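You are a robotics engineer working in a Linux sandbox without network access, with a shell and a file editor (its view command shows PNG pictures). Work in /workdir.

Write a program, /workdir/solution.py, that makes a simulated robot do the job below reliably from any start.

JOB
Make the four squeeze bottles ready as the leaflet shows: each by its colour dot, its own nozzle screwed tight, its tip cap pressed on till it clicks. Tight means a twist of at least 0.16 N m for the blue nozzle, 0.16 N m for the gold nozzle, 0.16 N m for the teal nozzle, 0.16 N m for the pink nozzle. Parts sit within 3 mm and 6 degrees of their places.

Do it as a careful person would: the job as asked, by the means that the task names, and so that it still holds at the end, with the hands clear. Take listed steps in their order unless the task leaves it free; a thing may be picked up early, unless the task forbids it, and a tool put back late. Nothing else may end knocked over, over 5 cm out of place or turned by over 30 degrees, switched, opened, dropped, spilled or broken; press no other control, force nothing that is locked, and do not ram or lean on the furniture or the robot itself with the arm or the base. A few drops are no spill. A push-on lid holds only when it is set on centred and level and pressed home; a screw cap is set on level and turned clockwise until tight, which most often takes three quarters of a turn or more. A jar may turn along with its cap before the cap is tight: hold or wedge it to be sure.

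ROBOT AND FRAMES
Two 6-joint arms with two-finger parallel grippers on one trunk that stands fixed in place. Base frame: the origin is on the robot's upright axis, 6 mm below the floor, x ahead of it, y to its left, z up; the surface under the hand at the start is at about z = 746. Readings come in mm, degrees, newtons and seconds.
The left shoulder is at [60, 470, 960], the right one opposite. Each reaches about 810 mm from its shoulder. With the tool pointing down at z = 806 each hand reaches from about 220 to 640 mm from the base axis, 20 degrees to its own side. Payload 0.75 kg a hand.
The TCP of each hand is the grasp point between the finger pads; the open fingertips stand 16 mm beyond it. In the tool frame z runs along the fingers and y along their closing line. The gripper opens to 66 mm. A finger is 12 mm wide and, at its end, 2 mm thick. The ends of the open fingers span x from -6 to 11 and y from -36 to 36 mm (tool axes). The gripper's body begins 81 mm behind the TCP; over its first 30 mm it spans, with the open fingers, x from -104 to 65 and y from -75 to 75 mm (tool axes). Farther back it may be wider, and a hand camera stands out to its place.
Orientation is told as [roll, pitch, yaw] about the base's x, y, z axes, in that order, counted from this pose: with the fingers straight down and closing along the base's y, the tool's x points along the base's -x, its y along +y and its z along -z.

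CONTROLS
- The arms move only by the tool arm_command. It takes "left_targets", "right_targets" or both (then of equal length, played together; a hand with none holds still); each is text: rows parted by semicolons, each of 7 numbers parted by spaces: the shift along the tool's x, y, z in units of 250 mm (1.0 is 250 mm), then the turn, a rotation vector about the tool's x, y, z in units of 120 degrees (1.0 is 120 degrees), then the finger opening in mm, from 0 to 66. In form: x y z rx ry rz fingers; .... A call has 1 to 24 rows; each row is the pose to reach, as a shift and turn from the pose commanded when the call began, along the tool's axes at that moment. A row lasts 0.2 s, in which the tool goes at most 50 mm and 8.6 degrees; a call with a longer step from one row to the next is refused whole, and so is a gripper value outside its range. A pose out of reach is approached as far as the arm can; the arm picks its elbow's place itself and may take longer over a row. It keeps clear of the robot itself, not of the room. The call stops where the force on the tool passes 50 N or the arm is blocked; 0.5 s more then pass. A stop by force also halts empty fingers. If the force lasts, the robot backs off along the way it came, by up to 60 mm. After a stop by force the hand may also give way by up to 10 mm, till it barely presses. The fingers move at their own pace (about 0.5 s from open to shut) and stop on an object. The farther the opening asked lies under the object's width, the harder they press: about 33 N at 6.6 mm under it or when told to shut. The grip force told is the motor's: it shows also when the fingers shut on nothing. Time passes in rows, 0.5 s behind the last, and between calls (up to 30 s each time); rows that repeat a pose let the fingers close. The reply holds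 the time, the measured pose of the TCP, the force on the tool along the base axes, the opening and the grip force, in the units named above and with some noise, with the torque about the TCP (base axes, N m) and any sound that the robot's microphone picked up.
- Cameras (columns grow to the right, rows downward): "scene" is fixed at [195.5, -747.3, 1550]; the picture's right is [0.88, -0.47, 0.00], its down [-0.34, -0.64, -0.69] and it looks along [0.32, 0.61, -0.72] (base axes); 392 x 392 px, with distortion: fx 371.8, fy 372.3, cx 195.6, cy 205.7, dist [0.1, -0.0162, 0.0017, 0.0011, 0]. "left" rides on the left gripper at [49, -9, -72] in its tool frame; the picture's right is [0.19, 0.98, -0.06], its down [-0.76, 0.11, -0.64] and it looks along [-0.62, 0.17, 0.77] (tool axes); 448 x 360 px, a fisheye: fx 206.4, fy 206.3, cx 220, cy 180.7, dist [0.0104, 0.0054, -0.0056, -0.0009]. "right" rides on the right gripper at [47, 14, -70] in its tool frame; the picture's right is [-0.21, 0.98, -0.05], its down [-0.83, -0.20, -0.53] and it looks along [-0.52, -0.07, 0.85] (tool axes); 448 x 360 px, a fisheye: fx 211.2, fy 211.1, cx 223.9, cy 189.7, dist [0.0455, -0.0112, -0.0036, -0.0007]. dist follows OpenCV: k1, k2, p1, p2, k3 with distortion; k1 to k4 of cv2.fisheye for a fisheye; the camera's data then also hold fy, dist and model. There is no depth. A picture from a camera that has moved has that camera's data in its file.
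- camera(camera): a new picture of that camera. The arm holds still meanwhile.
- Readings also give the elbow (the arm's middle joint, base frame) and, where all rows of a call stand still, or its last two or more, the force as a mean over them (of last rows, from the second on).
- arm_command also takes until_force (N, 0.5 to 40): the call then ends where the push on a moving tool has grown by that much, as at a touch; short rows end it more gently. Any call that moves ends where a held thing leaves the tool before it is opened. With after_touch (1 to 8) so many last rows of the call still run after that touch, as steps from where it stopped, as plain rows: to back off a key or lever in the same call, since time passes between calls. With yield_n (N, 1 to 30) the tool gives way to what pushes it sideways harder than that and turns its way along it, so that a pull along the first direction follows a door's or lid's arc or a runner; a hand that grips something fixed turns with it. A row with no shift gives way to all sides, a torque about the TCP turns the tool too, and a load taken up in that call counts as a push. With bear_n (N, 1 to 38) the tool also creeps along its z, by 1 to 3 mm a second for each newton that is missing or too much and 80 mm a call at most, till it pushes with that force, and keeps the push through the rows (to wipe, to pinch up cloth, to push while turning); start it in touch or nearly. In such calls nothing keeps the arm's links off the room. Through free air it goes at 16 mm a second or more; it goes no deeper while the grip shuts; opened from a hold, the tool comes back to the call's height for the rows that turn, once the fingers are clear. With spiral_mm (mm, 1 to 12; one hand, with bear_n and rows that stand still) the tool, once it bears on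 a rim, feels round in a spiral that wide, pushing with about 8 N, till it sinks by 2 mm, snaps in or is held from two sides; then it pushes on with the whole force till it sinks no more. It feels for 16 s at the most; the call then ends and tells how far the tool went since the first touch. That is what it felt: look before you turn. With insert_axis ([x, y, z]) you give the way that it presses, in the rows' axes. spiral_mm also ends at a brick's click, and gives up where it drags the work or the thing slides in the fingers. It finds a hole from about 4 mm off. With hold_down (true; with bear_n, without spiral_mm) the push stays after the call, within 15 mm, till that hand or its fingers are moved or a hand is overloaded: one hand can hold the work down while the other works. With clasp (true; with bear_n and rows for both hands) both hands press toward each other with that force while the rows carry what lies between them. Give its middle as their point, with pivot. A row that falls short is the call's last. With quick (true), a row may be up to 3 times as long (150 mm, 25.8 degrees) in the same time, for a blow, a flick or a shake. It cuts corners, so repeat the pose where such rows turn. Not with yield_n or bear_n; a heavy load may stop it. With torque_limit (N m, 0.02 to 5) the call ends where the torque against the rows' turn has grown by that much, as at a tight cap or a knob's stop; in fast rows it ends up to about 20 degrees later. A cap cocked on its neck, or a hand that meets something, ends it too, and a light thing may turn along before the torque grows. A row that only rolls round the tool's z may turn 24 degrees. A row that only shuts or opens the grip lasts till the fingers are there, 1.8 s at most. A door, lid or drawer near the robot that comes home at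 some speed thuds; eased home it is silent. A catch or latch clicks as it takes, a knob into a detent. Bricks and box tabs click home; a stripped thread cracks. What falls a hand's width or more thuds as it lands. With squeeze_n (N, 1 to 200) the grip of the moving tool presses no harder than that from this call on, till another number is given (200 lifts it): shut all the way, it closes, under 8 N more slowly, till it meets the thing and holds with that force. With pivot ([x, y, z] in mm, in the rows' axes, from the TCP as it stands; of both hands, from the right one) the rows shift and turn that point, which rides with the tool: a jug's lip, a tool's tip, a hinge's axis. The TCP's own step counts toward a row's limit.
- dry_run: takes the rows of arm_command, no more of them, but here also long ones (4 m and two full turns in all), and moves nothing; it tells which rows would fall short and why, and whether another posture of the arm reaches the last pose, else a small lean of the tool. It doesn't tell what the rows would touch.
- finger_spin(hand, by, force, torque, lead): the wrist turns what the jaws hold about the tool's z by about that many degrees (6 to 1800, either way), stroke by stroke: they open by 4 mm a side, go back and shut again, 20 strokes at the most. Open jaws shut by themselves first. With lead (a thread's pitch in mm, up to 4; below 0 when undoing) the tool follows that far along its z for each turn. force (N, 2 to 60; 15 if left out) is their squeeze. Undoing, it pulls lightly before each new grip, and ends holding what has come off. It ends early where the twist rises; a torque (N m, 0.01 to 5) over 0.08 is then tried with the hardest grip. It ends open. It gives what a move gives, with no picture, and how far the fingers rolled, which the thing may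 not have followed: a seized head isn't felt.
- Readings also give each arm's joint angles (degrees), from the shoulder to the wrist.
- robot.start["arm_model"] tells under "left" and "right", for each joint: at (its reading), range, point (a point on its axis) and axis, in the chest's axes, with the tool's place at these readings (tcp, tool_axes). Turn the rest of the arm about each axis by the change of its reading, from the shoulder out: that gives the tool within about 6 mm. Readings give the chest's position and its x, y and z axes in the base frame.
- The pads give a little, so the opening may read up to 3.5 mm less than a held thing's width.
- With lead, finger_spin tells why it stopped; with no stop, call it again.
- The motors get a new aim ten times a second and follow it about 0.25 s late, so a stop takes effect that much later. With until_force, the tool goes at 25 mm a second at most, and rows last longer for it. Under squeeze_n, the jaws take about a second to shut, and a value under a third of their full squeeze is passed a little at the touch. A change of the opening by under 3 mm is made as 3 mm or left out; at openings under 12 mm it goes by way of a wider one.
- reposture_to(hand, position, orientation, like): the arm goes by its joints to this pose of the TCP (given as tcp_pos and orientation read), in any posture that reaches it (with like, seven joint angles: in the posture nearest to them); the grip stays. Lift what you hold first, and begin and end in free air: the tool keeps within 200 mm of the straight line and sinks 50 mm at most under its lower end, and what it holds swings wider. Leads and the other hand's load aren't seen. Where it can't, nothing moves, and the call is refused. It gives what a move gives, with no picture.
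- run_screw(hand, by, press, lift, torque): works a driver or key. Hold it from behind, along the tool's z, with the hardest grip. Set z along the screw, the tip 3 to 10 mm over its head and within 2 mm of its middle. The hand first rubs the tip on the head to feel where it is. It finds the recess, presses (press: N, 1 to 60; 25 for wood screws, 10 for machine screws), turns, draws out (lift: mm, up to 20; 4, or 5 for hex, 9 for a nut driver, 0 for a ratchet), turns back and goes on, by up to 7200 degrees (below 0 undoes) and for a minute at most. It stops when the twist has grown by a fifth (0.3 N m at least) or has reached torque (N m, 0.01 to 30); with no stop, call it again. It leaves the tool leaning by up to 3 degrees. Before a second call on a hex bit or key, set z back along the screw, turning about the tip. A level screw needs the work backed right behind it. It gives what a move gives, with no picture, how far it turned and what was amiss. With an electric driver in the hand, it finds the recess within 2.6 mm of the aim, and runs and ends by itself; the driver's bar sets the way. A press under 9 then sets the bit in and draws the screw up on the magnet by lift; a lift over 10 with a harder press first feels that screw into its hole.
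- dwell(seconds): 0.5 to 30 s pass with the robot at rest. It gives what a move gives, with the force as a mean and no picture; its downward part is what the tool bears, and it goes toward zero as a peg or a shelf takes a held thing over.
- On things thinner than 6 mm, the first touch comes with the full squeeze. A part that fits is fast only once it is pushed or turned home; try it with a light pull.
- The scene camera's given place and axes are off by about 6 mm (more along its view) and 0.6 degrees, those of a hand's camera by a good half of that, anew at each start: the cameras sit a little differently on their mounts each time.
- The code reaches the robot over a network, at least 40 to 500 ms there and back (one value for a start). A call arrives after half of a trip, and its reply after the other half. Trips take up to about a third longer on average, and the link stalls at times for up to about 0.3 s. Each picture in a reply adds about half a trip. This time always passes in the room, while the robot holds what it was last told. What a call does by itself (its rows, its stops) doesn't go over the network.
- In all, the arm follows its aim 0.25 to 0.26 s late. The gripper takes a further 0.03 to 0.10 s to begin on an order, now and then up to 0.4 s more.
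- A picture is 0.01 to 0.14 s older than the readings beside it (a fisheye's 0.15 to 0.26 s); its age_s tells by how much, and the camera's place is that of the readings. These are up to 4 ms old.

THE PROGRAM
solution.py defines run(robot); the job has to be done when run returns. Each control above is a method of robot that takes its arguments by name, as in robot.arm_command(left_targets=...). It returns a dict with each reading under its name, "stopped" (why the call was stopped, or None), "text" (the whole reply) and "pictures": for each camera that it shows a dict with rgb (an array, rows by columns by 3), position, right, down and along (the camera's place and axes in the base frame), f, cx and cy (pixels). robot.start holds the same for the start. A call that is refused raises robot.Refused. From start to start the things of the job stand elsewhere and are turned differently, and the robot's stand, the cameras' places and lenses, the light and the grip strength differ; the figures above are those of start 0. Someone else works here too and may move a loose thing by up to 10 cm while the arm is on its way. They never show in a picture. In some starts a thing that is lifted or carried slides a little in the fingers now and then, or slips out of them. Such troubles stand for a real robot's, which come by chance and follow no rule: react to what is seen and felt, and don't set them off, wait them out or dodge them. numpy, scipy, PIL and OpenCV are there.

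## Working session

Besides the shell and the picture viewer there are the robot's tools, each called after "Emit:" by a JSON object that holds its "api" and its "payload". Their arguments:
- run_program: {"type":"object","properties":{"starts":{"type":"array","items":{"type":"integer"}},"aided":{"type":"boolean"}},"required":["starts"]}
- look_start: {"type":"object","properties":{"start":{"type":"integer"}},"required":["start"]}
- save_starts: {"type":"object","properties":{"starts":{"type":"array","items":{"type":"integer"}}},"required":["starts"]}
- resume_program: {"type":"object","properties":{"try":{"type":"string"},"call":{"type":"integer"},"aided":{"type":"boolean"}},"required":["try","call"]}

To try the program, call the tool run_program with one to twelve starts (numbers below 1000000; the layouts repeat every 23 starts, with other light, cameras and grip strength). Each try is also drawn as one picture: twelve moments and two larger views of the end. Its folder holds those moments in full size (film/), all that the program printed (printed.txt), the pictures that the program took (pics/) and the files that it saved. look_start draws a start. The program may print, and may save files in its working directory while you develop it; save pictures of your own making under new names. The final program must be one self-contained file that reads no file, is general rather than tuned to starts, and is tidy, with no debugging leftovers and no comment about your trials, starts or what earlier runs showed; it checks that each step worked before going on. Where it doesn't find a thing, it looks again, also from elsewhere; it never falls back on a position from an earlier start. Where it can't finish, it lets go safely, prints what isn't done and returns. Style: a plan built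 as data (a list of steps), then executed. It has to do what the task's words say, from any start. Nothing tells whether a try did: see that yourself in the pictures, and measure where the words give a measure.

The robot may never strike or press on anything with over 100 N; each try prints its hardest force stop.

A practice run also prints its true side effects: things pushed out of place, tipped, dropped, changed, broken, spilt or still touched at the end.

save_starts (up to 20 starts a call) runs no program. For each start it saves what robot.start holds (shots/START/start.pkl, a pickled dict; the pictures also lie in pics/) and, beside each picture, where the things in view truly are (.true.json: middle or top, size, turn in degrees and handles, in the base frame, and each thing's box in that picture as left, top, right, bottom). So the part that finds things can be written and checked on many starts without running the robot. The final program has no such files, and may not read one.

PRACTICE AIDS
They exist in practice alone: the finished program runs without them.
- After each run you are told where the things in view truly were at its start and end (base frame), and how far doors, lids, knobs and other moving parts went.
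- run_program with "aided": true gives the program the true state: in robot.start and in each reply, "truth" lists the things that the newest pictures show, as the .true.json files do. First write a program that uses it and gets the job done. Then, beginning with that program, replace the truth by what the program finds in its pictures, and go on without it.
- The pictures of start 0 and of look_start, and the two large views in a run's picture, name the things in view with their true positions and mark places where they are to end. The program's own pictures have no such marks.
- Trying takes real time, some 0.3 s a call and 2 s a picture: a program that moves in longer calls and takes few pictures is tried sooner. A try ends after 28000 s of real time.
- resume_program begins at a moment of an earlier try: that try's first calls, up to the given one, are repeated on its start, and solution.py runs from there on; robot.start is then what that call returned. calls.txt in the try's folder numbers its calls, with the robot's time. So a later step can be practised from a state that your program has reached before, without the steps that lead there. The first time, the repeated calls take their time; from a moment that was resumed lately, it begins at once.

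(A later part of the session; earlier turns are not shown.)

```bash
cd /workdir && cat src/p6*.py src/p7*.py
```

```text
# ------------------------------------------------------------------------------------------------
# Moving an arm
# ------------------------------------------------------------------------------------------------

WIDE_OPEN = 66.0
JOINT_LOW = np.array([-110, -60, 30, -168, 12, -168])
JOINT_HIGH = np.array([110, 68, 165, 168, 122, 168])

# Balls (x, y, z, radius; tool axes) that cover the gripper's rail, camera, bracket, motor and wrist.
GRIPPER_BALLS = np.vstack([grid([-15, 5], np.linspace(-65, 65, 10), [-87], [15]),
                           grid([25, 40, 55], [-13, 0, 13], [-83], [14]),
                           grid([-50, -66, -82, -98], [-10, 10], [-112], [19]),
                           grid([-50, -75, -95], [0], [-125], [24]),
                           grid([0], [0], [-125, -150, -175, -200], [40])])


def joint_room(q):
    """How far the joints are inside the range that is used, the bracket clear of the forearm; else negative."""
    forearm = -(about("y", q[..., 4]) @ about("z", q[..., 5]))[..., 2, :]
    bracket = np.degrees(np.arccos(forearm @ [-0.8, 0, 0.59])) - 28
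    return np.nan_to_num(np.minimum(np.minimum(q - JOINT_LOW, JOINT_HIGH - q).min(-1), bracket), nan=-999)


def joint_travel(q, other):
    return norm((q - other) * [1, 1, 0.7, 0.5, 0.5, 0.3])


class Arm:
    """One arm. Each joint lags its aim by a sag and a dead band, which the aims sent make up for."""

    DEAD_BAND = np.array([0.13, 1.1, 0.45, 0.28, 0.25, 0.22])
    SAG = np.array([0, 0.9, 0.25, 0, 0.45, 0])
    STIFFNESS = np.array([2.0, 4.6, 5.0, 1.0, 1.5, 0.2])     # N m per degree

    def __init__(self, robot, side):
        self.robot, self.side, self.reply = robot, side, robot.start
        shoulder = np.add(robot.start["chest position"], robot.start["arm_model"][side]["point"][1])
        self.picture = robot.start["pictures"][side]
        self.kinematics = Kinematics(shoulder, inverse(self.read_pose) @ camera_pose(self.picture))
        self.outward = np.sign(shoulder[1])
        self.aim = None                        # not known at the start and after a stop
        self.sag, self.dead_band, self.way = self.SAG.copy(), self.DEAD_BAND.copy(), np.zeros(6)
        self.asked_opening, self.sounds = WIDE_OPEN, ""
        self.home = self.kinematics.read_joints(frame([330, shoulder[1], 1020], tool_axes(0, 0)))
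        self.load, self.grip = None, None      # the part in the hand, and its pose in the tool's frame

    def reading(self, name):
        return np.array(self.reply[f"{self.side}_{name}"], float)

    @property
    def read_pose(self):
        rotation = Rotation.from_euler("xyz", self.reading("orientation"), degrees=True).as_matrix()
        return frame(self.reading("tcp_pos"), rotation @ about("y", 180))

    @property
    def joints(self):
        return self.kinematics.read_joints(self.read_pose)

    @property
    def pose(self):
        return self.kinematics.true_pose(self.joints)

    @property
    def opening(self):
        return float(self.reading("grip_width"))

    def height_over(self, target):
        return self.pose[2, 3] - target[2, 3]

    def look(self):
        self.picture = self.robot.camera(camera=self.side)["pictures"][self.side]
        return View(self.picture, self.kinematics, self.joints, self.opening)

    def balls(self, q, opening):
        """Centres and radii of balls that cover fingers, gripper and forearm, for each row of joints."""
        fingers = np.vstack([finger_rings(opening, side, FINGER_LEVELS).reshape(-1, 3) for side in (-1, 1)])
        forearm = carry(self.kinematics.links(q)[1], grid([0], [0], [-40, -80, -120, -160]))
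        centres = np.concatenate([carry(self.kinematics.true_pose(q), np.vstack([fingers, GRIPPER_BALLS[:, :3]])), forearm], 1)
        return centres, np.r_[np.zeros(len(fingers)), GRIPPER_BALLS[:, 3], np.full(4, 36)]

    def facing(self, spot, distance, rotation):
        """The tool pose that has the spot in the open part of the camera's picture."""
        ahead = place(self.kinematics.true_mount()) + np.multiply.outer(distance, [-0.12, 0, 0.99])
        return frame(spot - (rotation @ ahead[..., None])[..., 0], rotation)

    def anchor(self):
        """Aims the arm at where it is, so that its commanded pose is known."""
        self.aim = self.joints
        self.reply = self.robot.reposture_to(hand=self.side, position=self.reading("tcp_pos").tolist(),
                                             orientation=self.reading("orientation").tolist(),
                                             like=self.reading("joint angles").tolist())

    def play(self, steps, **options):
        """One call. Any stop but that at an asked torque is a setback."""
        rows = np.c_[place(steps) / 250, turn_vector(axes(steps)) / 120, np.full(len(steps), self.asked_opening)]
        targets = "; ".join(" ".join(f"{number:.6f}" for number in row) for row in rows)
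        self.reply = self.robot.arm_command(**{f"{self.side}_targets": targets}, **options)
        self.sounds += str(self.reply.get("heard") or "")
        if self.reply["stopped"]:
            self.aim = None
            if "torque grew" not in self.reply["stopped"]:
                raise Setback(self.reply["stopped"])

    def between(self, waypoints, shift, angle):
        """Rows of joints from the first waypoint through the others, in which the tool takes steps up to that long."""
        rows = []
        for a, b in zip(waypoints, waypoints[1:]):
            poses = self.kinematics.read_pose(np.linspace(a, b, 21))
            change = gap(poses[1:], poses[:-1])
            rows.append(np.linspace(a, b, int(20 * max(norm(change[:, :3]).max() / shift, norm(change[:, 3:]).max() / angle)) + 2)[1:])
        return np.vstack(rows)

    def send(self, aims, **options):
        if self.aim is None:
            self.anchor()
        aims = self.between([self.aim, *aims], 48, 8.3)
        for batch in np.split(aims, range(24, len(aims), 24)):
            steps = inverse(self.kinematics.read_pose(self.aim)) @ self.kinematics.read_pose(batch)
            self.aim = batch[-1]
            self.play(steps, **options)
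            if self.aim is None:
                break

    def follow(self, path, free=True, **options):
        """Goes through the rows of joints. A move through free air also updates sag and dead band."""
        start = self.joints
        ways = np.clip(np.diff(np.vstack([start, path]), axis=0) / 0.06, -1, 1)
        aims = np.vstack([start + 0.8 * ways[0] * self.dead_band, path + ways * self.dead_band]) - self.sag
        if options:
            self.send(aims[:1])     # a torque is watched about the turn of a call's first row, so the slack is taken up before
        self.send(aims[bool(options):], **options)
        if free:
            moved = (np.abs(ways[-1]) == 1) & (np.abs(self.joints - start) > 0.05)
            miss = np.clip(self.joints - path[-1], -0.6, 0.6)
            turned_back = moved & (ways[-1] * self.way < 0)
            self.sag += miss * np.where(turned_back, 0.2, 0.4)
            self.dead_band = np.clip(self.dead_band - 0.2 * miss * ways[-1] * turned_back, 0.5 * self.DEAD_BAND, 2 * self.DEAD_BAND)
            self.way = np.where(moved, ways[-1], self.way)

    def swing(self, waypoints):
        """Goes by the joints through the waypoints, slowing down at the end."""
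        path = np.vstack([self.joints, self.between([self.joints, *waypoints], 30, 5)])
        self.follow(np.vstack([path[1:-1], (path[-2] + 2 * path[-1]) / 3, path[-1]]))

    def trace(self, poses, free=True, **options):
        path = self.kinematics.joints_for(poses)
        if joint_room(path).min() < -8 or np.abs(np.diff(np.vstack([self.joints, path]), axis=0)).max() > 60:
            raise Setback(f"the {self.side} arm cannot reach there")
        self.follow(path, free, **options)

    def slide(self, target, step=8.0, free=True):
        """Goes straight to the target."""
        change = gap(target, self.pose)
        count = int(max(norm(change[:3]) / step, norm(change[3:]) / 4)) + 1
        self.trace(nudged(self.pose, np.linspace(0, 1, count + 1)[1:, None] * change), free)

    def settle(self, target, tolerance=0.9):
        """Homes in on the target."""
        for attempt in range(6):
            change = gap(target, self.pose)
            if norm(change[:3]) < tolerance + 0.15 * attempt and norm(change[3:]) < 1.2:
                return
            self.slide(target)

    def lower(self, target, contact):
        """Goes down on the target in steps, expecting to touch from that height on; gives the height reached."""
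        for height in np.unique(np.maximum(contact + np.array([9, 5, 2, -1, -4, -7, -12, -20, -30]), 0))[::-1]:
            self.slide(shifted(target, height * UP), 4, free=height > contact)
            if height < contact and self.height_over(target) > height + 3.3:
                break
        return self.height_over(target)

    def press(self, forces, done):
        """Pushes straight down with one force after the other until done, then eases off; tells whether it is done."""
        line, trim = self.pose, 0
        levers = (self.kinematics.read_pose(self.joints + 0.01 * np.eye(6)) - self.read_pose)[:, 2, 3] / np.radians(10)
        for force in forces:
            if done():
                break
            on_line = self.kinematics.joints_for(shifted(line, self.height_over(line) * UP))
            trim += 0.7 * (on_line - self.joints)
            push = force * levers / self.STIFFNESS + np.clip(levers / 0.03, -1, 1) * self.dead_band
            self.send([on_line + trim - push - self.sag] * 2)
        self.ease_off()
        return done()

    def ease_off(self):
        self.send([self.joints - self.sag])

    def set_fingers(self, opening, squeeze=200):
        self.asked_opening = opening
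        self.play(frame(np.zeros((2, 3))), squeeze_n=squeeze)


# ------------------------------------------------------------------------------------------------
# What is known about the table and the things on it
# ------------------------------------------------------------------------------------------------

BOARD = 9.0
MAP_CORNER, MAP_CELL, MAP_SIZE = np.array([150, -750]), 3, (250, 500)
ROBOT_BLOCKS = [Block(frame([-20, 0, 770]), np.array([202, 592, 66])),
                Block(frame([60, 470, 900]), np.array([80, 80, 90]), 80),
                Block(frame([60, -470, 900]), np.array([80, 80, 90]), 80)]


def stereo_points(view, other):
    """The corners seen in two views from nearby places, in space."""
    greys = [cv2.cvtColor(each.raw, cv2.COLOR_RGB2GRAY) for each in (view, other)]
    greys = [cv2.addWeighted(grey, 1.5, cv2.GaussianBlur(grey, (0, 0), 8), -1.5, 128) for grey in greys]
    corners = cv2.goodFeaturesToTrack(greys[0], 600, 0.02, 4, mask=cv2.erode(view.free, np.ones((13, 13))))
    if corners is None:
        return np.zeros((0, 3))
    rays = view.rays(corners[:, 0])
    guess = other.project(place(view.pose) + 450 * rays).astype(np.float32).reshape(-1, 1, 2)
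    moved, tracked, _ = cv2.calcOpticalFlowPyrLK(*greys, corners, guess, winSize=(11, 11), maxLevel=2,
                                                 flags=cv2.OPTFLOW_USE_INITIAL_FLOW)
    second, base = other.rays(moved[:, 0]), place(other.pose) - place(view.pose)
    normal = np.cross(rays, second)
    depth = np.sum(np.cross(base, second) * normal, 1) / (norm(normal) ** 2 + 1e-12)
    return (place(view.pose) + depth[:, None] * rays)[(tracked[:, 0] > 0) & (np.abs(unit(normal) @ base) < 4) & (depth > 100)]


def find_leaflet(points, table):
    """A block for the printed sheet that leans back on its stand, from points in space; None if there is none."""
    points = points[(np.abs(points - [800, 0, table + 160]) < [350, 650, 150]).all(1)]
    best = (25, None)
    for rotation in about("z", np.arange(-60, 60.0))[:, None] @ about("y", np.arange(10, 45, 2)):
        for depths, each in zip(rotation[..., 0] @ points.T, rotation):
            counts, _ = np.histogram(depths, np.arange(-700, 1400, 5))
            counts = counts[1:] + counts[:-1]
            if counts.max() > best[0]:
                best = (counts.max(), each, 5 * counts.argmax() - 695)
    if best[1] is None:
        return None
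    _, rotation, depth = best
    local = points @ rotation
    local = local[np.abs(local[:, 0] - depth) < 8]
    local = local[(norm(local[:, None] - local) < 40).sum(1) > 3]
    depth = np.median(local[:, 0])
    low = np.array([depth, local[:, 1].min() - 30, (table - depth * rotation[2, 0]) / rotation[2, 2]])
    high = np.array([depth + 120, local[:, 1].max() + 30, local[:, 2].max() + 30])
    return Block(frame(rotation @ (low + high) / 2, rotation), (high - low) / 2)


class Scene:
    def __init__(self, arms):
        self.arms = arms
        self.holder = Calibration([arm.kinematics for arm in arms])
        self.parts, self.leaflet = {}, None
        self.dots = COLOURS                        # in their order along the holder
        self.relief = np.full(MAP_SIZE, 115.0)     # until the parts are found, a bottle may stand anywhere
        self.flat = np.zeros(MAP_SIZE)

    @property
    def table(self):
        return self.holder.table

    @staticmethod
    def cells(points):
        index = np.clip(np.round((points[..., :2] - MAP_CORNER) / MAP_CELL), 0, np.subtract(MAP_SIZE, 1)).astype(int)
        return index[..., 0], index[..., 1]

    def ground(self, points):
        return self.table + self.relief[self.cells(points)]

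    def holder_block(self):
        shape = self.holder.shape
        return Block(shifted(self.holder.pose, -shape.height / 2 * UP), shape.half + [2, 2, shape.height / 2])

    def stack(self, colour):
        """The seated parts of a colour, from the bottle up."""
        return [self.parts[kind, colour] for kind in KINDS if self.parts[kind, colour].seated]

    def seat(self, part):
        """The part's pose when it has just been set in its place."""
        level = KINDS.index(type(part))
        if level:
            base = self.parts[KINDS[level - 1], part.colour].pose
        else:
            base = self.holder.pose @ frame(self.holder.shape.pockets[self.dots.index(part.colour)])
        return frame(place(base) + part.SEAT * part.scale * UP, axes(self.holder.pose))

    def blocks(self, without=()):
        held = [arm.load for arm in self.arms]
        blocks = [piece.block(part.pose) for part in self.parts.values() for piece in part.shape.pieces
                  if part.pose is not None and part not in without and part not in held]
        if self.holder.pose is not None and self.holder not in without:
            blocks.append(self.holder_block())
        return blocks + ROBOT_BLOCKS + ([self.leaflet] if self.leaflet else [])

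    def clearance(self, arm, q, opening, without=(), floor_error=0.0, laden=False):
        """How far the hand stays from everything, up to 40 mm, for each row of joints."""
        centres, radii = arm.balls(q, opening)
        if laden and arm.load:
            balls = arm.load.balls()
            centres = np.concatenate([centres, carry(arm.kinematics.true_pose(q) @ arm.grip, balls[:, :3])], 1)
            radii = np.r_[radii, balls[:, 3]]
        above = centres[..., 2] - radii - self.ground(centres) - floor_error
        room = np.minimum((above + 8 * ((above > 0) & (radii == 0))).min(1), 40)     # fingers may graze the table
        hands = [Block(other.pose @ frame([-22, 0, -110]), np.array([92, 78, 130])) for other in self.arms if other is not arm]
        middle = centres.mean(1)
        spread = (norm(centres - middle[:, None]) + radii).max(1)
        for block in self.blocks(without) + hands:
            near = block.distance(middle) - spread < room
            low = (centres[near, :, 2] - radii < block.cloud()[:, 2].max() + 40).any(0)
            room[near] = np.minimum(room[near], (block.distance(centres[near][:, low]) - radii[low]).min(1, initial=40))
        return room

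    def map_ground(self, views):
        """Tells the wooden boards from the grey table, and notes how far each spot is from a step."""
        spots = grid(*[corner + MAP_CELL * np.arange(size) for corner, size in zip(MAP_CORNER, MAP_SIZE)], [self.table + BOARD])
        spots = spots.reshape(*MAP_SIZE, 3)
        votes, weights = np.zeros(MAP_SIZE), np.zeros(MAP_SIZE)
        for view in views:
            weight = view.sees(spots, view.without(block.cloud(5) for block in self.blocks())) * (300 / norm(spots - place(view.pose))) ** 4
            votes += weight * np.sign(sample(view.tints["gold"], view.project(spots)) - 0.1)
            weights += weight
        wood = cv2.morphologyEx((votes > 0).astype(np.uint8), cv2.MORPH_OPEN, np.ones((7, 7)))
        wood = cv2.morphologyEx(wood, cv2.MORPH_CLOSE, np.ones((11, 11)))
        boards = np.zeros(MAP_SIZE, np.uint8)
        for contour in cv2.findContours(wood, cv2.RETR_EXTERNAL, cv2.CHAIN_APPROX_SIMPLE)[0]:
            if cv2.contourArea(contour) * MAP_CELL ** 2 > 100 ** 2:
                fill(boards, cv2.boxPoints(cv2.minAreaRect(contour)))
        self.relief = BOARD * boards
        even = (cv2.morphologyEx(boards, cv2.MORPH_GRADIENT, np.ones((3, 3))) == 0) & (cv2.dilate(weights, np.ones((15, 15))) > 0.1)
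        self.flat = MAP_CELL * cv2.distanceTransform(even.astype(np.uint8), cv2.DIST_L2, 5)

    def read_dots(self, views):
        dots = carry(self.holder.pose, self.holder.shape.dots)
        votes = {colour: sum(view.sees(dots) * sample(view.tints[colour], view.project(dots)) for view in views) for colour in COLOURS}
        self.dots = max(itertools.permutations(COLOURS), key=lambda order: sum(votes[colour][k] for k, colour in enumerate(order)))

    def solid(self, parts):
        """Parts that are on their seats as one shape, in the frame of the last, among what stands around them."""
        back = inverse(parts[-1].pose)
        own, around = [], [Piece(carry(back, self.holder_block().cloud()), "wood")]
        for colour in COLOURS:
            stack = self.stack(colour)
            for part in stack:
                shown = part.shape.pieces if part is stack[-1] else part.shape.pieces[:-1]
                (own if part in parts else around).extend(Piece(carry(back @ part.pose, piece.corners), piece.colour) for piece in shown)
        return Solid(own, around)

    def track_holder(self, views):
        """Follows the holder, and what stands in it, if it has been pushed; tells whether it is seen."""
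        holder = self.holder
        clouds = [carry(part.pose, 1.08 * part.shape.corners) for part in self.parts.values() if part.pose is not None]
        masks = [view.without(clouds) for view in views]
        for guess in itertools.chain([holder.pose], self.holder_leads(views)):
            fit = fit_shape(holder.shape, guess, views, [8, 8, 1, 0.2, 0.2, 5], (6, 4, 3, 2, 1.5), masks)
            if fit.quality > 0.55 and fit.hits > 25:
                pose = frame([*place(fit.pose)[:2], holder.pose[2, 3]], about("z", heading(fit.pose[:3, 0])))
                for part in self.parts.values():
                    if part.seated:
                        part.pose = pose @ inverse(holder.pose) @ part.pose
                holder.pose = pose
                return True
        return False

    def holder_leads(self, views):
        """Poses of the holder that pairs of patches suggest which lie as far apart as the dots of their colours."""
        dots = self.holder.shape.dots
        for view in views:
            spots = [[view.on_level(middle, self.holder.pose[2, 3]) for _, middle in patches(view, colour)] for colour in self.dots]
            for i, j in itertools.combinations(range(4), 2):
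                for a, b in itertools.product(spots[i], spots[j]):
                    guess = frame(a, about("z", heading(b - a))) @ frame(-dots[i])
                    change = gap(guess, self.holder.pose)
                    if abs(norm(b - a) - norm(dots[j] - dots[i])) < 4 and norm(change[:3]) < 150 and abs(change[5]) < 60:
                        yield guess

    def open_to(self, view, spot, without):
        """The pixels in which nothing known stands in front of the spot."""
        eye = place(view.pose)
        clouds = [carry(part.pose, piece.corners) for part in self.parts.values() for piece in part.shape.pieces
                  if part not in without and part.pose is not None and norm(place(part.pose) - eye) < norm(spot - eye)]
        if self.holder_block().distance(np.linspace(eye, spot, 20)).argmin() < 19:
            clouds.append(self.holder_block().cloud(5))
        return view.without(clouds)

    def search(self, part, views, allowed=lambda spot: True):
        """Notes where the views show a loose part, or that they do not; tells whether they do."""
        same = [carry(other.pose, 1.1 * other.shape.corners) for other in self.parts.values()
                if other.colour == part.colour and other is not part and other.pose is not None]
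        fixed = [self.holder_block().cloud(5)] + ([self.leaflet.cloud(7)[:49]] if self.leaflet else [])
        fits = []
        for likely in leads(part, views, [view.without(same + fixed) for view in views], self.table + BOARD / 2,
                            lambda spot: 170 < spot[0] < 880 and abs(spot[1]) < 750 and allowed(spot))[:8]:
            spot = place(likely[0])
            nearest = sorted((view for view in views if view.sees(spot[None])[0]), key=lambda view: norm(place(view.pose) - spot))
            masks = {view: self.open_to(view, spot, [part]) for view in nearest[:8]}
            used = [view for view in masks if view.sees(spot[None], masks[view])[0]][:4]
            if len(used) > 1:
                fits.append(max((fit_shape(part.shape, pose, used, [8, 8, 5, 12, 12, 20], (8, 5, 3, 2, 1.5), [masks[view] for view in used])
                                 for pose in distinct(likely, 5)), key=lambda fit: fit.hits))
        fits = [fit for fit in fits if fit.quality > 0.42 and -5 < part.floor(fit.pose) - self.table < BOARD + 6]
        part.pose = part.at_rest(max(fits, key=lambda fit: fit.quality).pose) if fits else None
        return bool(fits)
```

```bash
cd /workdir && cat src/p8*.py src/p9*.py
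```

```text
# ------------------------------------------------------------------------------------------------
# Getting about and looking
# ------------------------------------------------------------------------------------------------

class Scout:
    """Takes the hands safely to where they are wanted, and keeps the scene up to date through their cameras."""

    def __init__(self, robot):
        self.arms = [Arm(robot, side) for side in HANDS]
        self.scene = Scene(self.arms)

    def route(self, arm, goal):
        """Joint waypoints to the goal, raised at either end as far as it takes to stay clear."""
        start, best = arm.joints, (-np.inf, None)
        raised = np.array([[0, -lift, 0, 0, 0, 0] for lift in (0, 6, 12, 20, 32, 48)])
        ways = [[start + raised[a], goal + raised[b], goal] for a, b in sorted(itertools.product(range(len(raised)), repeat=2), key=sum)]
        ways += [[start + lift, np.r_[(start[0] + goal[0]) / 2, arm.home[1:]], goal + lift, goal] for lift in raised]
        for way in ways:
            path = np.vstack([np.linspace(a, b, int(joint_travel(a, b) / 1.5) + 2) for a, b in zip([start] + way, way)])
            room = self.scene.clearance(arm, path, arm.opening, laden=True)
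            needed = np.minimum(np.minimum(room[0] + joint_travel(path, start), room[-1] + joint_travel(path, goal)) - 2, 25)
            margin = min((room - needed).min(), joint_room(path).min() - min(joint_room(path[[0, -1]]).min(), 0) + 3)
            if margin >= 0:
                return way
            best = max(best, (min(room.min(), margin + 25), way), key=lambda option: option[0])
        if best[0] < 0:
            raise Setback(f"there is no clear way for the {arm.side} arm")
        return best[1]

    def go(self, arm, goal):
        """Takes one arm to the joints, after parking the other."""
        for other in self.arms:
            if other is not arm and joint_travel(other.joints, other.home) > 5:
                other.swing(self.route(other, other.home))
        arm.swing(self.route(arm, goal))

    def viewpoints(self, arm, points, distance, without):
        """Joints from which the camera has all the points in sight, with the camera's offset from them for each."""
        spot, sample_view = points.mean(0), View(arm.picture, arm.kinematics, arm.joints, arm.opening)
        azimuth, tilt, roll, away = grid(range(0, 360, 30), (8, 22, 36, 50, 62), range(0, 360, 45), distance * np.array([1, 1.35, 1.9])).T
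        poses = arm.facing(spot, away, tool_axes(azimuth, tilt, roll))
        q = arm.kinematics.joints_for(poses)
        good = (joint_room(q) > 4) & sample_view.sees(carry(sample_view.tool @ inverse(poses), points)).all(1)
        q, offsets = q[good], place(poses[good] @ arm.kinematics.true_mount()) - spot
        sight = spot + np.linspace(0.1, 1, 14)[:, None, None] * offsets
        good = np.min([block.distance(sight) for block in self.scene.blocks(without)], (0, 1)) > 6
        good &= self.scene.clearance(arm, q, arm.opening, laden=True) > 20
        return q[good], offsets[good]

    def overview(self, arm):
        """Pictures from high up of all of the table that the arm gets over."""
        views = []
        for x, y in [(300, 560), (480, 560), (660, 560), (660, 380), (480, 380), (280, 380), (280, 190), (480, 190),
                     (660, 190), (620, 0), (520, -130), (450, 0), (290, 0)]:
            spot = np.array([x, y * arm.outward, self.scene.table])
            rotations = tool_axes(heading(spot - arm.kinematics.shoulder), np.arange(-6, 66, 3))
            q = arm.kinematics.joints_for(np.concatenate([arm.facing(spot, away, rotations) for away in (290, 360, 430)]))
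            q = q[joint_room(q) > 8]
            q = q[self.scene.clearance(arm, q, arm.opening) > 30]
            if len(q):
                self.go(arm, q[0])
                views.append(arm.look())
        return views

    def look_ahead(self, arm):
        """Pairs of pictures of the far side of the table."""
        views = []
        for y in (300, 240, 180, 120):
            self.go(arm, arm.kinematics.joints_for(frame([450, y * arm.outward, 1000], tool_axes(-35 * arm.outward, 56))))
            views.append(arm.look())
        return views

    def sight_holder(self, views):
        holder = self.scene.holder
        for view in views:
            view.locate()
            fit = search_holder(view, holder.shape, holder.table + holder.shape.height)
            if fit:
                holder.add(view, fit)

    def calibrate(self, arm, count=8):
        """Looks at the holder in postures that differ as much as can be."""
        holder, views = self.scene.holder, []
        q, offsets = self.viewpoints(arm, carry(holder.pose, holder.shape.half * grid(np.linspace(-1, 1, 7), [-1, 1], [0])), 220, [holder])
        novelty = np.full(len(q), 200.0)
        chosen = []
        while len(chosen) < min(count, len(q)):
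            chosen.append(q[np.argmax(novelty / norm(offsets))])
            novelty = np.minimum(novelty, norm((q - chosen[-1]) * [2, 1, 1, 1, 1, 0.5]))
        while chosen:
            self.go(arm, chosen.pop(joint_travel(np.array(chosen), arm.joints).argmin()))
            views.append(arm.look())
            self.sight_holder(views[-1:])
        return views

    def place_leaflet(self, series):
        points = []
        for views in series:
            for view in views:
                view.locate()
            points += [stereo_points(*pair) for pair in zip(views, views[1:])]
        self.scene.leaflet = find_leaflet(np.vstack(points), self.scene.table)

    def survey(self):
        """Calibrates both arms and finds the holder, the leaflet, the boards and the parts."""
        scene, ahead, views = self.scene, [], []
        for arm in self.arms:
            ahead.append(self.look_ahead(arm))
            self.place_leaflet(ahead)
            views += self.overview(arm)
        self.sight_holder(views)
        if scene.holder.pose is None:
            raise Setback("the holder is not to be seen")
        for arm in self.arms[::-1]:
            views += self.calibrate(arm)
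        self.place_leaflet(ahead)
        for view in views:
            view.locate()
        scene.read_dots(views)
        scene.parts = {(kind, colour): kind(colour, scene.holder.shape.scale) for kind in KINDS for colour in COLOURS}
        for part in 2 * list(scene.parts.values()):
            scene.search(part, views)
        scene.map_ground(views)

    def close_views(self, arm, points, distance, without, count=3):
        """Pictures of the points from well apart directions."""
        q, offsets = self.viewpoints(arm, points, distance, without)
        views, apart = [], np.full(len(q), 55.0)
        while len(views) < min(count, len(q)):
            chosen = np.argmax(apart - 45 * norm(offsets) / distance - joint_travel(q, arm.joints) / 5)
            self.go(arm, q[chosen])
            views.append(arm.look())
            apart = np.minimum(apart, np.degrees(norm(unit(offsets) - unit(offsets[chosen]))))
        return views

    def nearest_first(self, spot):
        return sorted(self.arms, key=lambda arm: norm(arm.kinematics.shoulder - spot))

    def inspect(self, arm, part):
        """Has a close look at where the part is thought to lie, and follows it if it has been moved."""
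        for _ in range(3):
            spot = place(part.pose)
            views = self.close_views(arm, carry(part.pose, part.shape.corners[::5]), 90 + 1.1 * (part.top - part.foot), [part])
            if not self.scene.search(part, views, lambda other: norm(other - spot) < 180):
                raise Setback(f"the {part} is not where it was")
            if norm(place(part.pose) - spot) < 20:
                break

    def find_holder(self, arm):
        holder = self.scene.holder
        seated = [part for part in self.scene.parts.values() if part.seated]
        views = self.close_views(arm, carry(holder.pose, holder.shape.dots), 280, [holder, *seated])
        if not views or not self.scene.track_holder(views):
            raise Setback("the holder is not to be seen")

    def review(self, arm, part):
        """Looks whether the part is on its seat, and measures it and what is under it."""
        scene, seat = self.scene, self.scene.seat(part)
        part.pose, part.seated = seat if part.pose is None else part.pose, True
        stack = scene.stack(part.colour)
        views = self.close_views(arm, carry(part.pose, grid([-15, 15], [-15, 15], [part.top - 25, part.top])), 140, stack, 2)
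        if not views:
            raise Setback(f"there is no way to see the {part}'s place")
        if not scene.track_holder(views):
            self.find_holder(arm)
        fit = fit_shape(scene.solid(stack), part.pose, views, [1.5, 1.5, 0.5, 0.1, 0.1, 1], (6, 4, 2, 1.5))
        for each in stack:
            each.pose = fit.pose @ inverse(part.pose) @ each.pose
        fit = fit_shape(scene.solid([part]), part.pose, views, [0.5, 0.5, 2, 0.1, 0.1, 1], (6, 4, 2, 1.5))
        part.pose = fit.pose
        if fit.quality < 0.3 or norm(gap(fit.pose, scene.seat(part))[:2]) > 4:
            part.pose, part.seated = None, False
        return part.seated

    def find(self, part):
        """Looks for a part whose place is not known: on its seat, then all over the table."""
        seat = place(self.scene.seat(part))
        arms, views = self.nearest_first(seat), []
        if self.review(arms[0], part):
            return
        part.fast = False
        for look in (lambda: self.close_views(arms[0], seat[None], 200, self.scene.stack(part.colour) + [self.scene.holder], 4),
                     lambda: self.overview(arms[0]), lambda: self.overview(arms[1])):
            views += look()
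            if self.scene.search(part, views):
                return
        raise Setback(f"the {part} is not to be seen")


# ------------------------------------------------------------------------------------------------
# Choosing hands, grasps and the places where a part is put down on its way
# ------------------------------------------------------------------------------------------------

HOVER = 45.0
REGRASP_COST = 8.0


def way_out(tool):
    """Upward, as nearly as the fingers can slide along what is between them."""
    closing = tool[..., :3, 1]
    return unit(UP - closing * closing[..., 2:])


def cheapest(costs):
    return np.unravel_index(np.argmin(costs), np.shape(costs))


def rate_grasps(scene, arm, part, pose, grasps, lenience=0.0):
    """For each grasp and each turn about the part's axis: the cost of holding it there, and the tool's pose."""
    tools = part.alike(pose) @ inverse(np.array([grasp.grip for grasp in grasps]))[:, None]
    costs = np.full(tools.shape[:2], np.inf)
    openings = np.array([grasp.opening for grasp in grasps])
    height = part.floor(pose) - scene.table
    floor_error = 0 if scene.holder_block().distance(place(pose) - height * UP) < part.top / 2 else wrap(height, BOARD)
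    for opening in set(openings):
        rows, columns = np.nonzero((openings == opening)[:, None] & (lean(tools) > 98 - lenience))
        tool = tools[rows, columns]
        q, above = arm.kinematics.joints_for(np.stack([tool, shifted(tool, HOVER * way_out(tool))]))
        slack = np.minimum(joint_room(q), joint_room(above)) + lenience
        good = (slack > 1) & (np.abs(q - above).max(-1) < 40)
        if good.any():
            room = scene.clearance(arm, q[good], opening, [part], floor_error) + lenience
            costs[rows[good], columns[good]] = np.where(room > 1.5, 30 / np.clip(room, 1, 8) + 40 / (np.minimum(slack[good], 30) + 4), np.inf)
    return costs + [[grasp.cost] for grasp in grasps], tools


def resting_poses(scene, part):
    """Poses on free, even spots: between the arms, and in easy reach of each."""
    spots = grid(range(240, 620, 12), range(-480, 481, 12), [0])
    spots[:, 2] = scene.ground(spots)
    room = np.min([block.distance(spots + 10 * UP) for block in scene.blocks([part])], 0)
    merit = np.minimum(room, 90) + 10 * np.minimum(scene.flat[scene.cells(spots)], part.radius + 18)
    attitudes = np.vstack([[0, 0], grid(range(0, 360, 60), [90])]) if part.round else grid([0, 30, 45, 60], [0])
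    rotations = about("z", attitudes[:, 0]) @ about("y", attitudes[:, 1])
    return [pose for wanted in ([320, 0], [400, 230], [400, -230])
            for pose in part.resting(spots[np.argmax(merit - 0.3 * norm(spots[:, :2] - wanted))], rotations)]


class Itinerary:
    """The cheapest way for a part to its seat: in one grasp, or put down and taken anew at stops on the way."""

    def __init__(self, scene, part):
        self.scene, self.part = scene, part
        self.stops = [scene.seat(part)]
        self.ahead = np.zeros(1)       # the cost from each stop on
        self.in_hand = self.rate(self.stops[0]) + [grasp.fitting_cost for grasp in part.grasps]
        if (self.rate(part.pose) + self.in_hand).min() > 36:
            self.add_stops(resting_poses(scene, part))

    def rate(self, pose):
        return np.array([rate_grasps(self.scene, arm, self.part, pose, self.part.grasps)[0].min(1) for arm in self.scene.arms])

    def add_stops(self, poses):
        costs = np.array([self.rate(pose) for pose in poses])
        for _ in range(4):
            ahead = REGRASP_COST + lean(np.array(poses)) / 30 + (costs + self.in_hand).min((1, 2))
            self.in_hand = np.minimum(self.in_hand, (costs + ahead[:, None, None]).min(0))
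        self.stops, self.ahead = self.stops + poses, np.r_[self.ahead, ahead]

    def how_to_take(self):
        """The arm, the grasp and the tool's pose for taking the part from where it is."""
        costs, tools = zip(*(rate_grasps(self.scene, arm, self.part, self.part.pose, self.part.grasps) for arm in self.scene.arms))
        costs = costs + self.in_hand[..., None]
        if costs.min() == np.inf:
            raise Setback(f"there is no way to get the {self.part} to its place")
        hand, grasp, spin = cheapest(costs)
        return self.scene.arms[hand], self.part.grasps[grasp], tools[hand][grasp, spin]

    def where_to(self, arm, width):
        """For the grip that the arm has really got: whether it can go on to the seat, and the tool's pose at the next stop."""
        for lenience in (0, 4):
            costs, tools = zip(*(rate_grasps(self.scene, arm, self.part, stop, [Grasp(arm.grip, width)], 2 + lenience) for stop in self.stops))
            costs = np.array(costs)[:, 0] + self.ahead[:, None]
            if costs.min() < np.inf:
                stop, spin = cheapest(costs)
                return stop == 0, tools[stop][0, spin]
            if len(self.stops) == 1:
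                self.add_stops(resting_poses(self.scene, self.part))
            self.ahead = np.minimum(self.ahead, 500)
        raise Setback(f"there is no place to put the {self.part}")


def plan_stroke(scene, nozzle, pose):
    """The arm, the grasp, the tool's first pose and the angle for turning a nozzle clockwise, stroke by stroke."""
    grasps, options = [grasp for grasp in nozzle.grasps if grasp.grip[2, 2] < -0.1], []
    for arm in scene.arms:
        costs, tools = rate_grasps(scene, arm, nozzle, pose, grasps)
        q = arm.kinematics.joints_for(tools)
        pace = np.nan_to_num(np.abs(q - np.roll(q, 1, 1)).max(-1), nan=999)
        steps = np.where(pace < 35, np.maximum(costs, np.roll(costs, 1, 1)) + pace / 10, np.inf) + (180 - lean(tools)) / 15
        worst = steps
        for count in range(2, 15):
            worst = np.maximum(worst, np.roll(steps, count - 1, 1))
            options.append((worst.min() + 70 / count, arm, grasps[cheapest(worst)[0]], tools[cheapest(worst)], 10 * count))
    cost, *stroke = min(options, key=lambda option: option[0])
    if cost == np.inf:
        raise Setback(f"there is no room to turn the {nozzle}")
    return stroke
```

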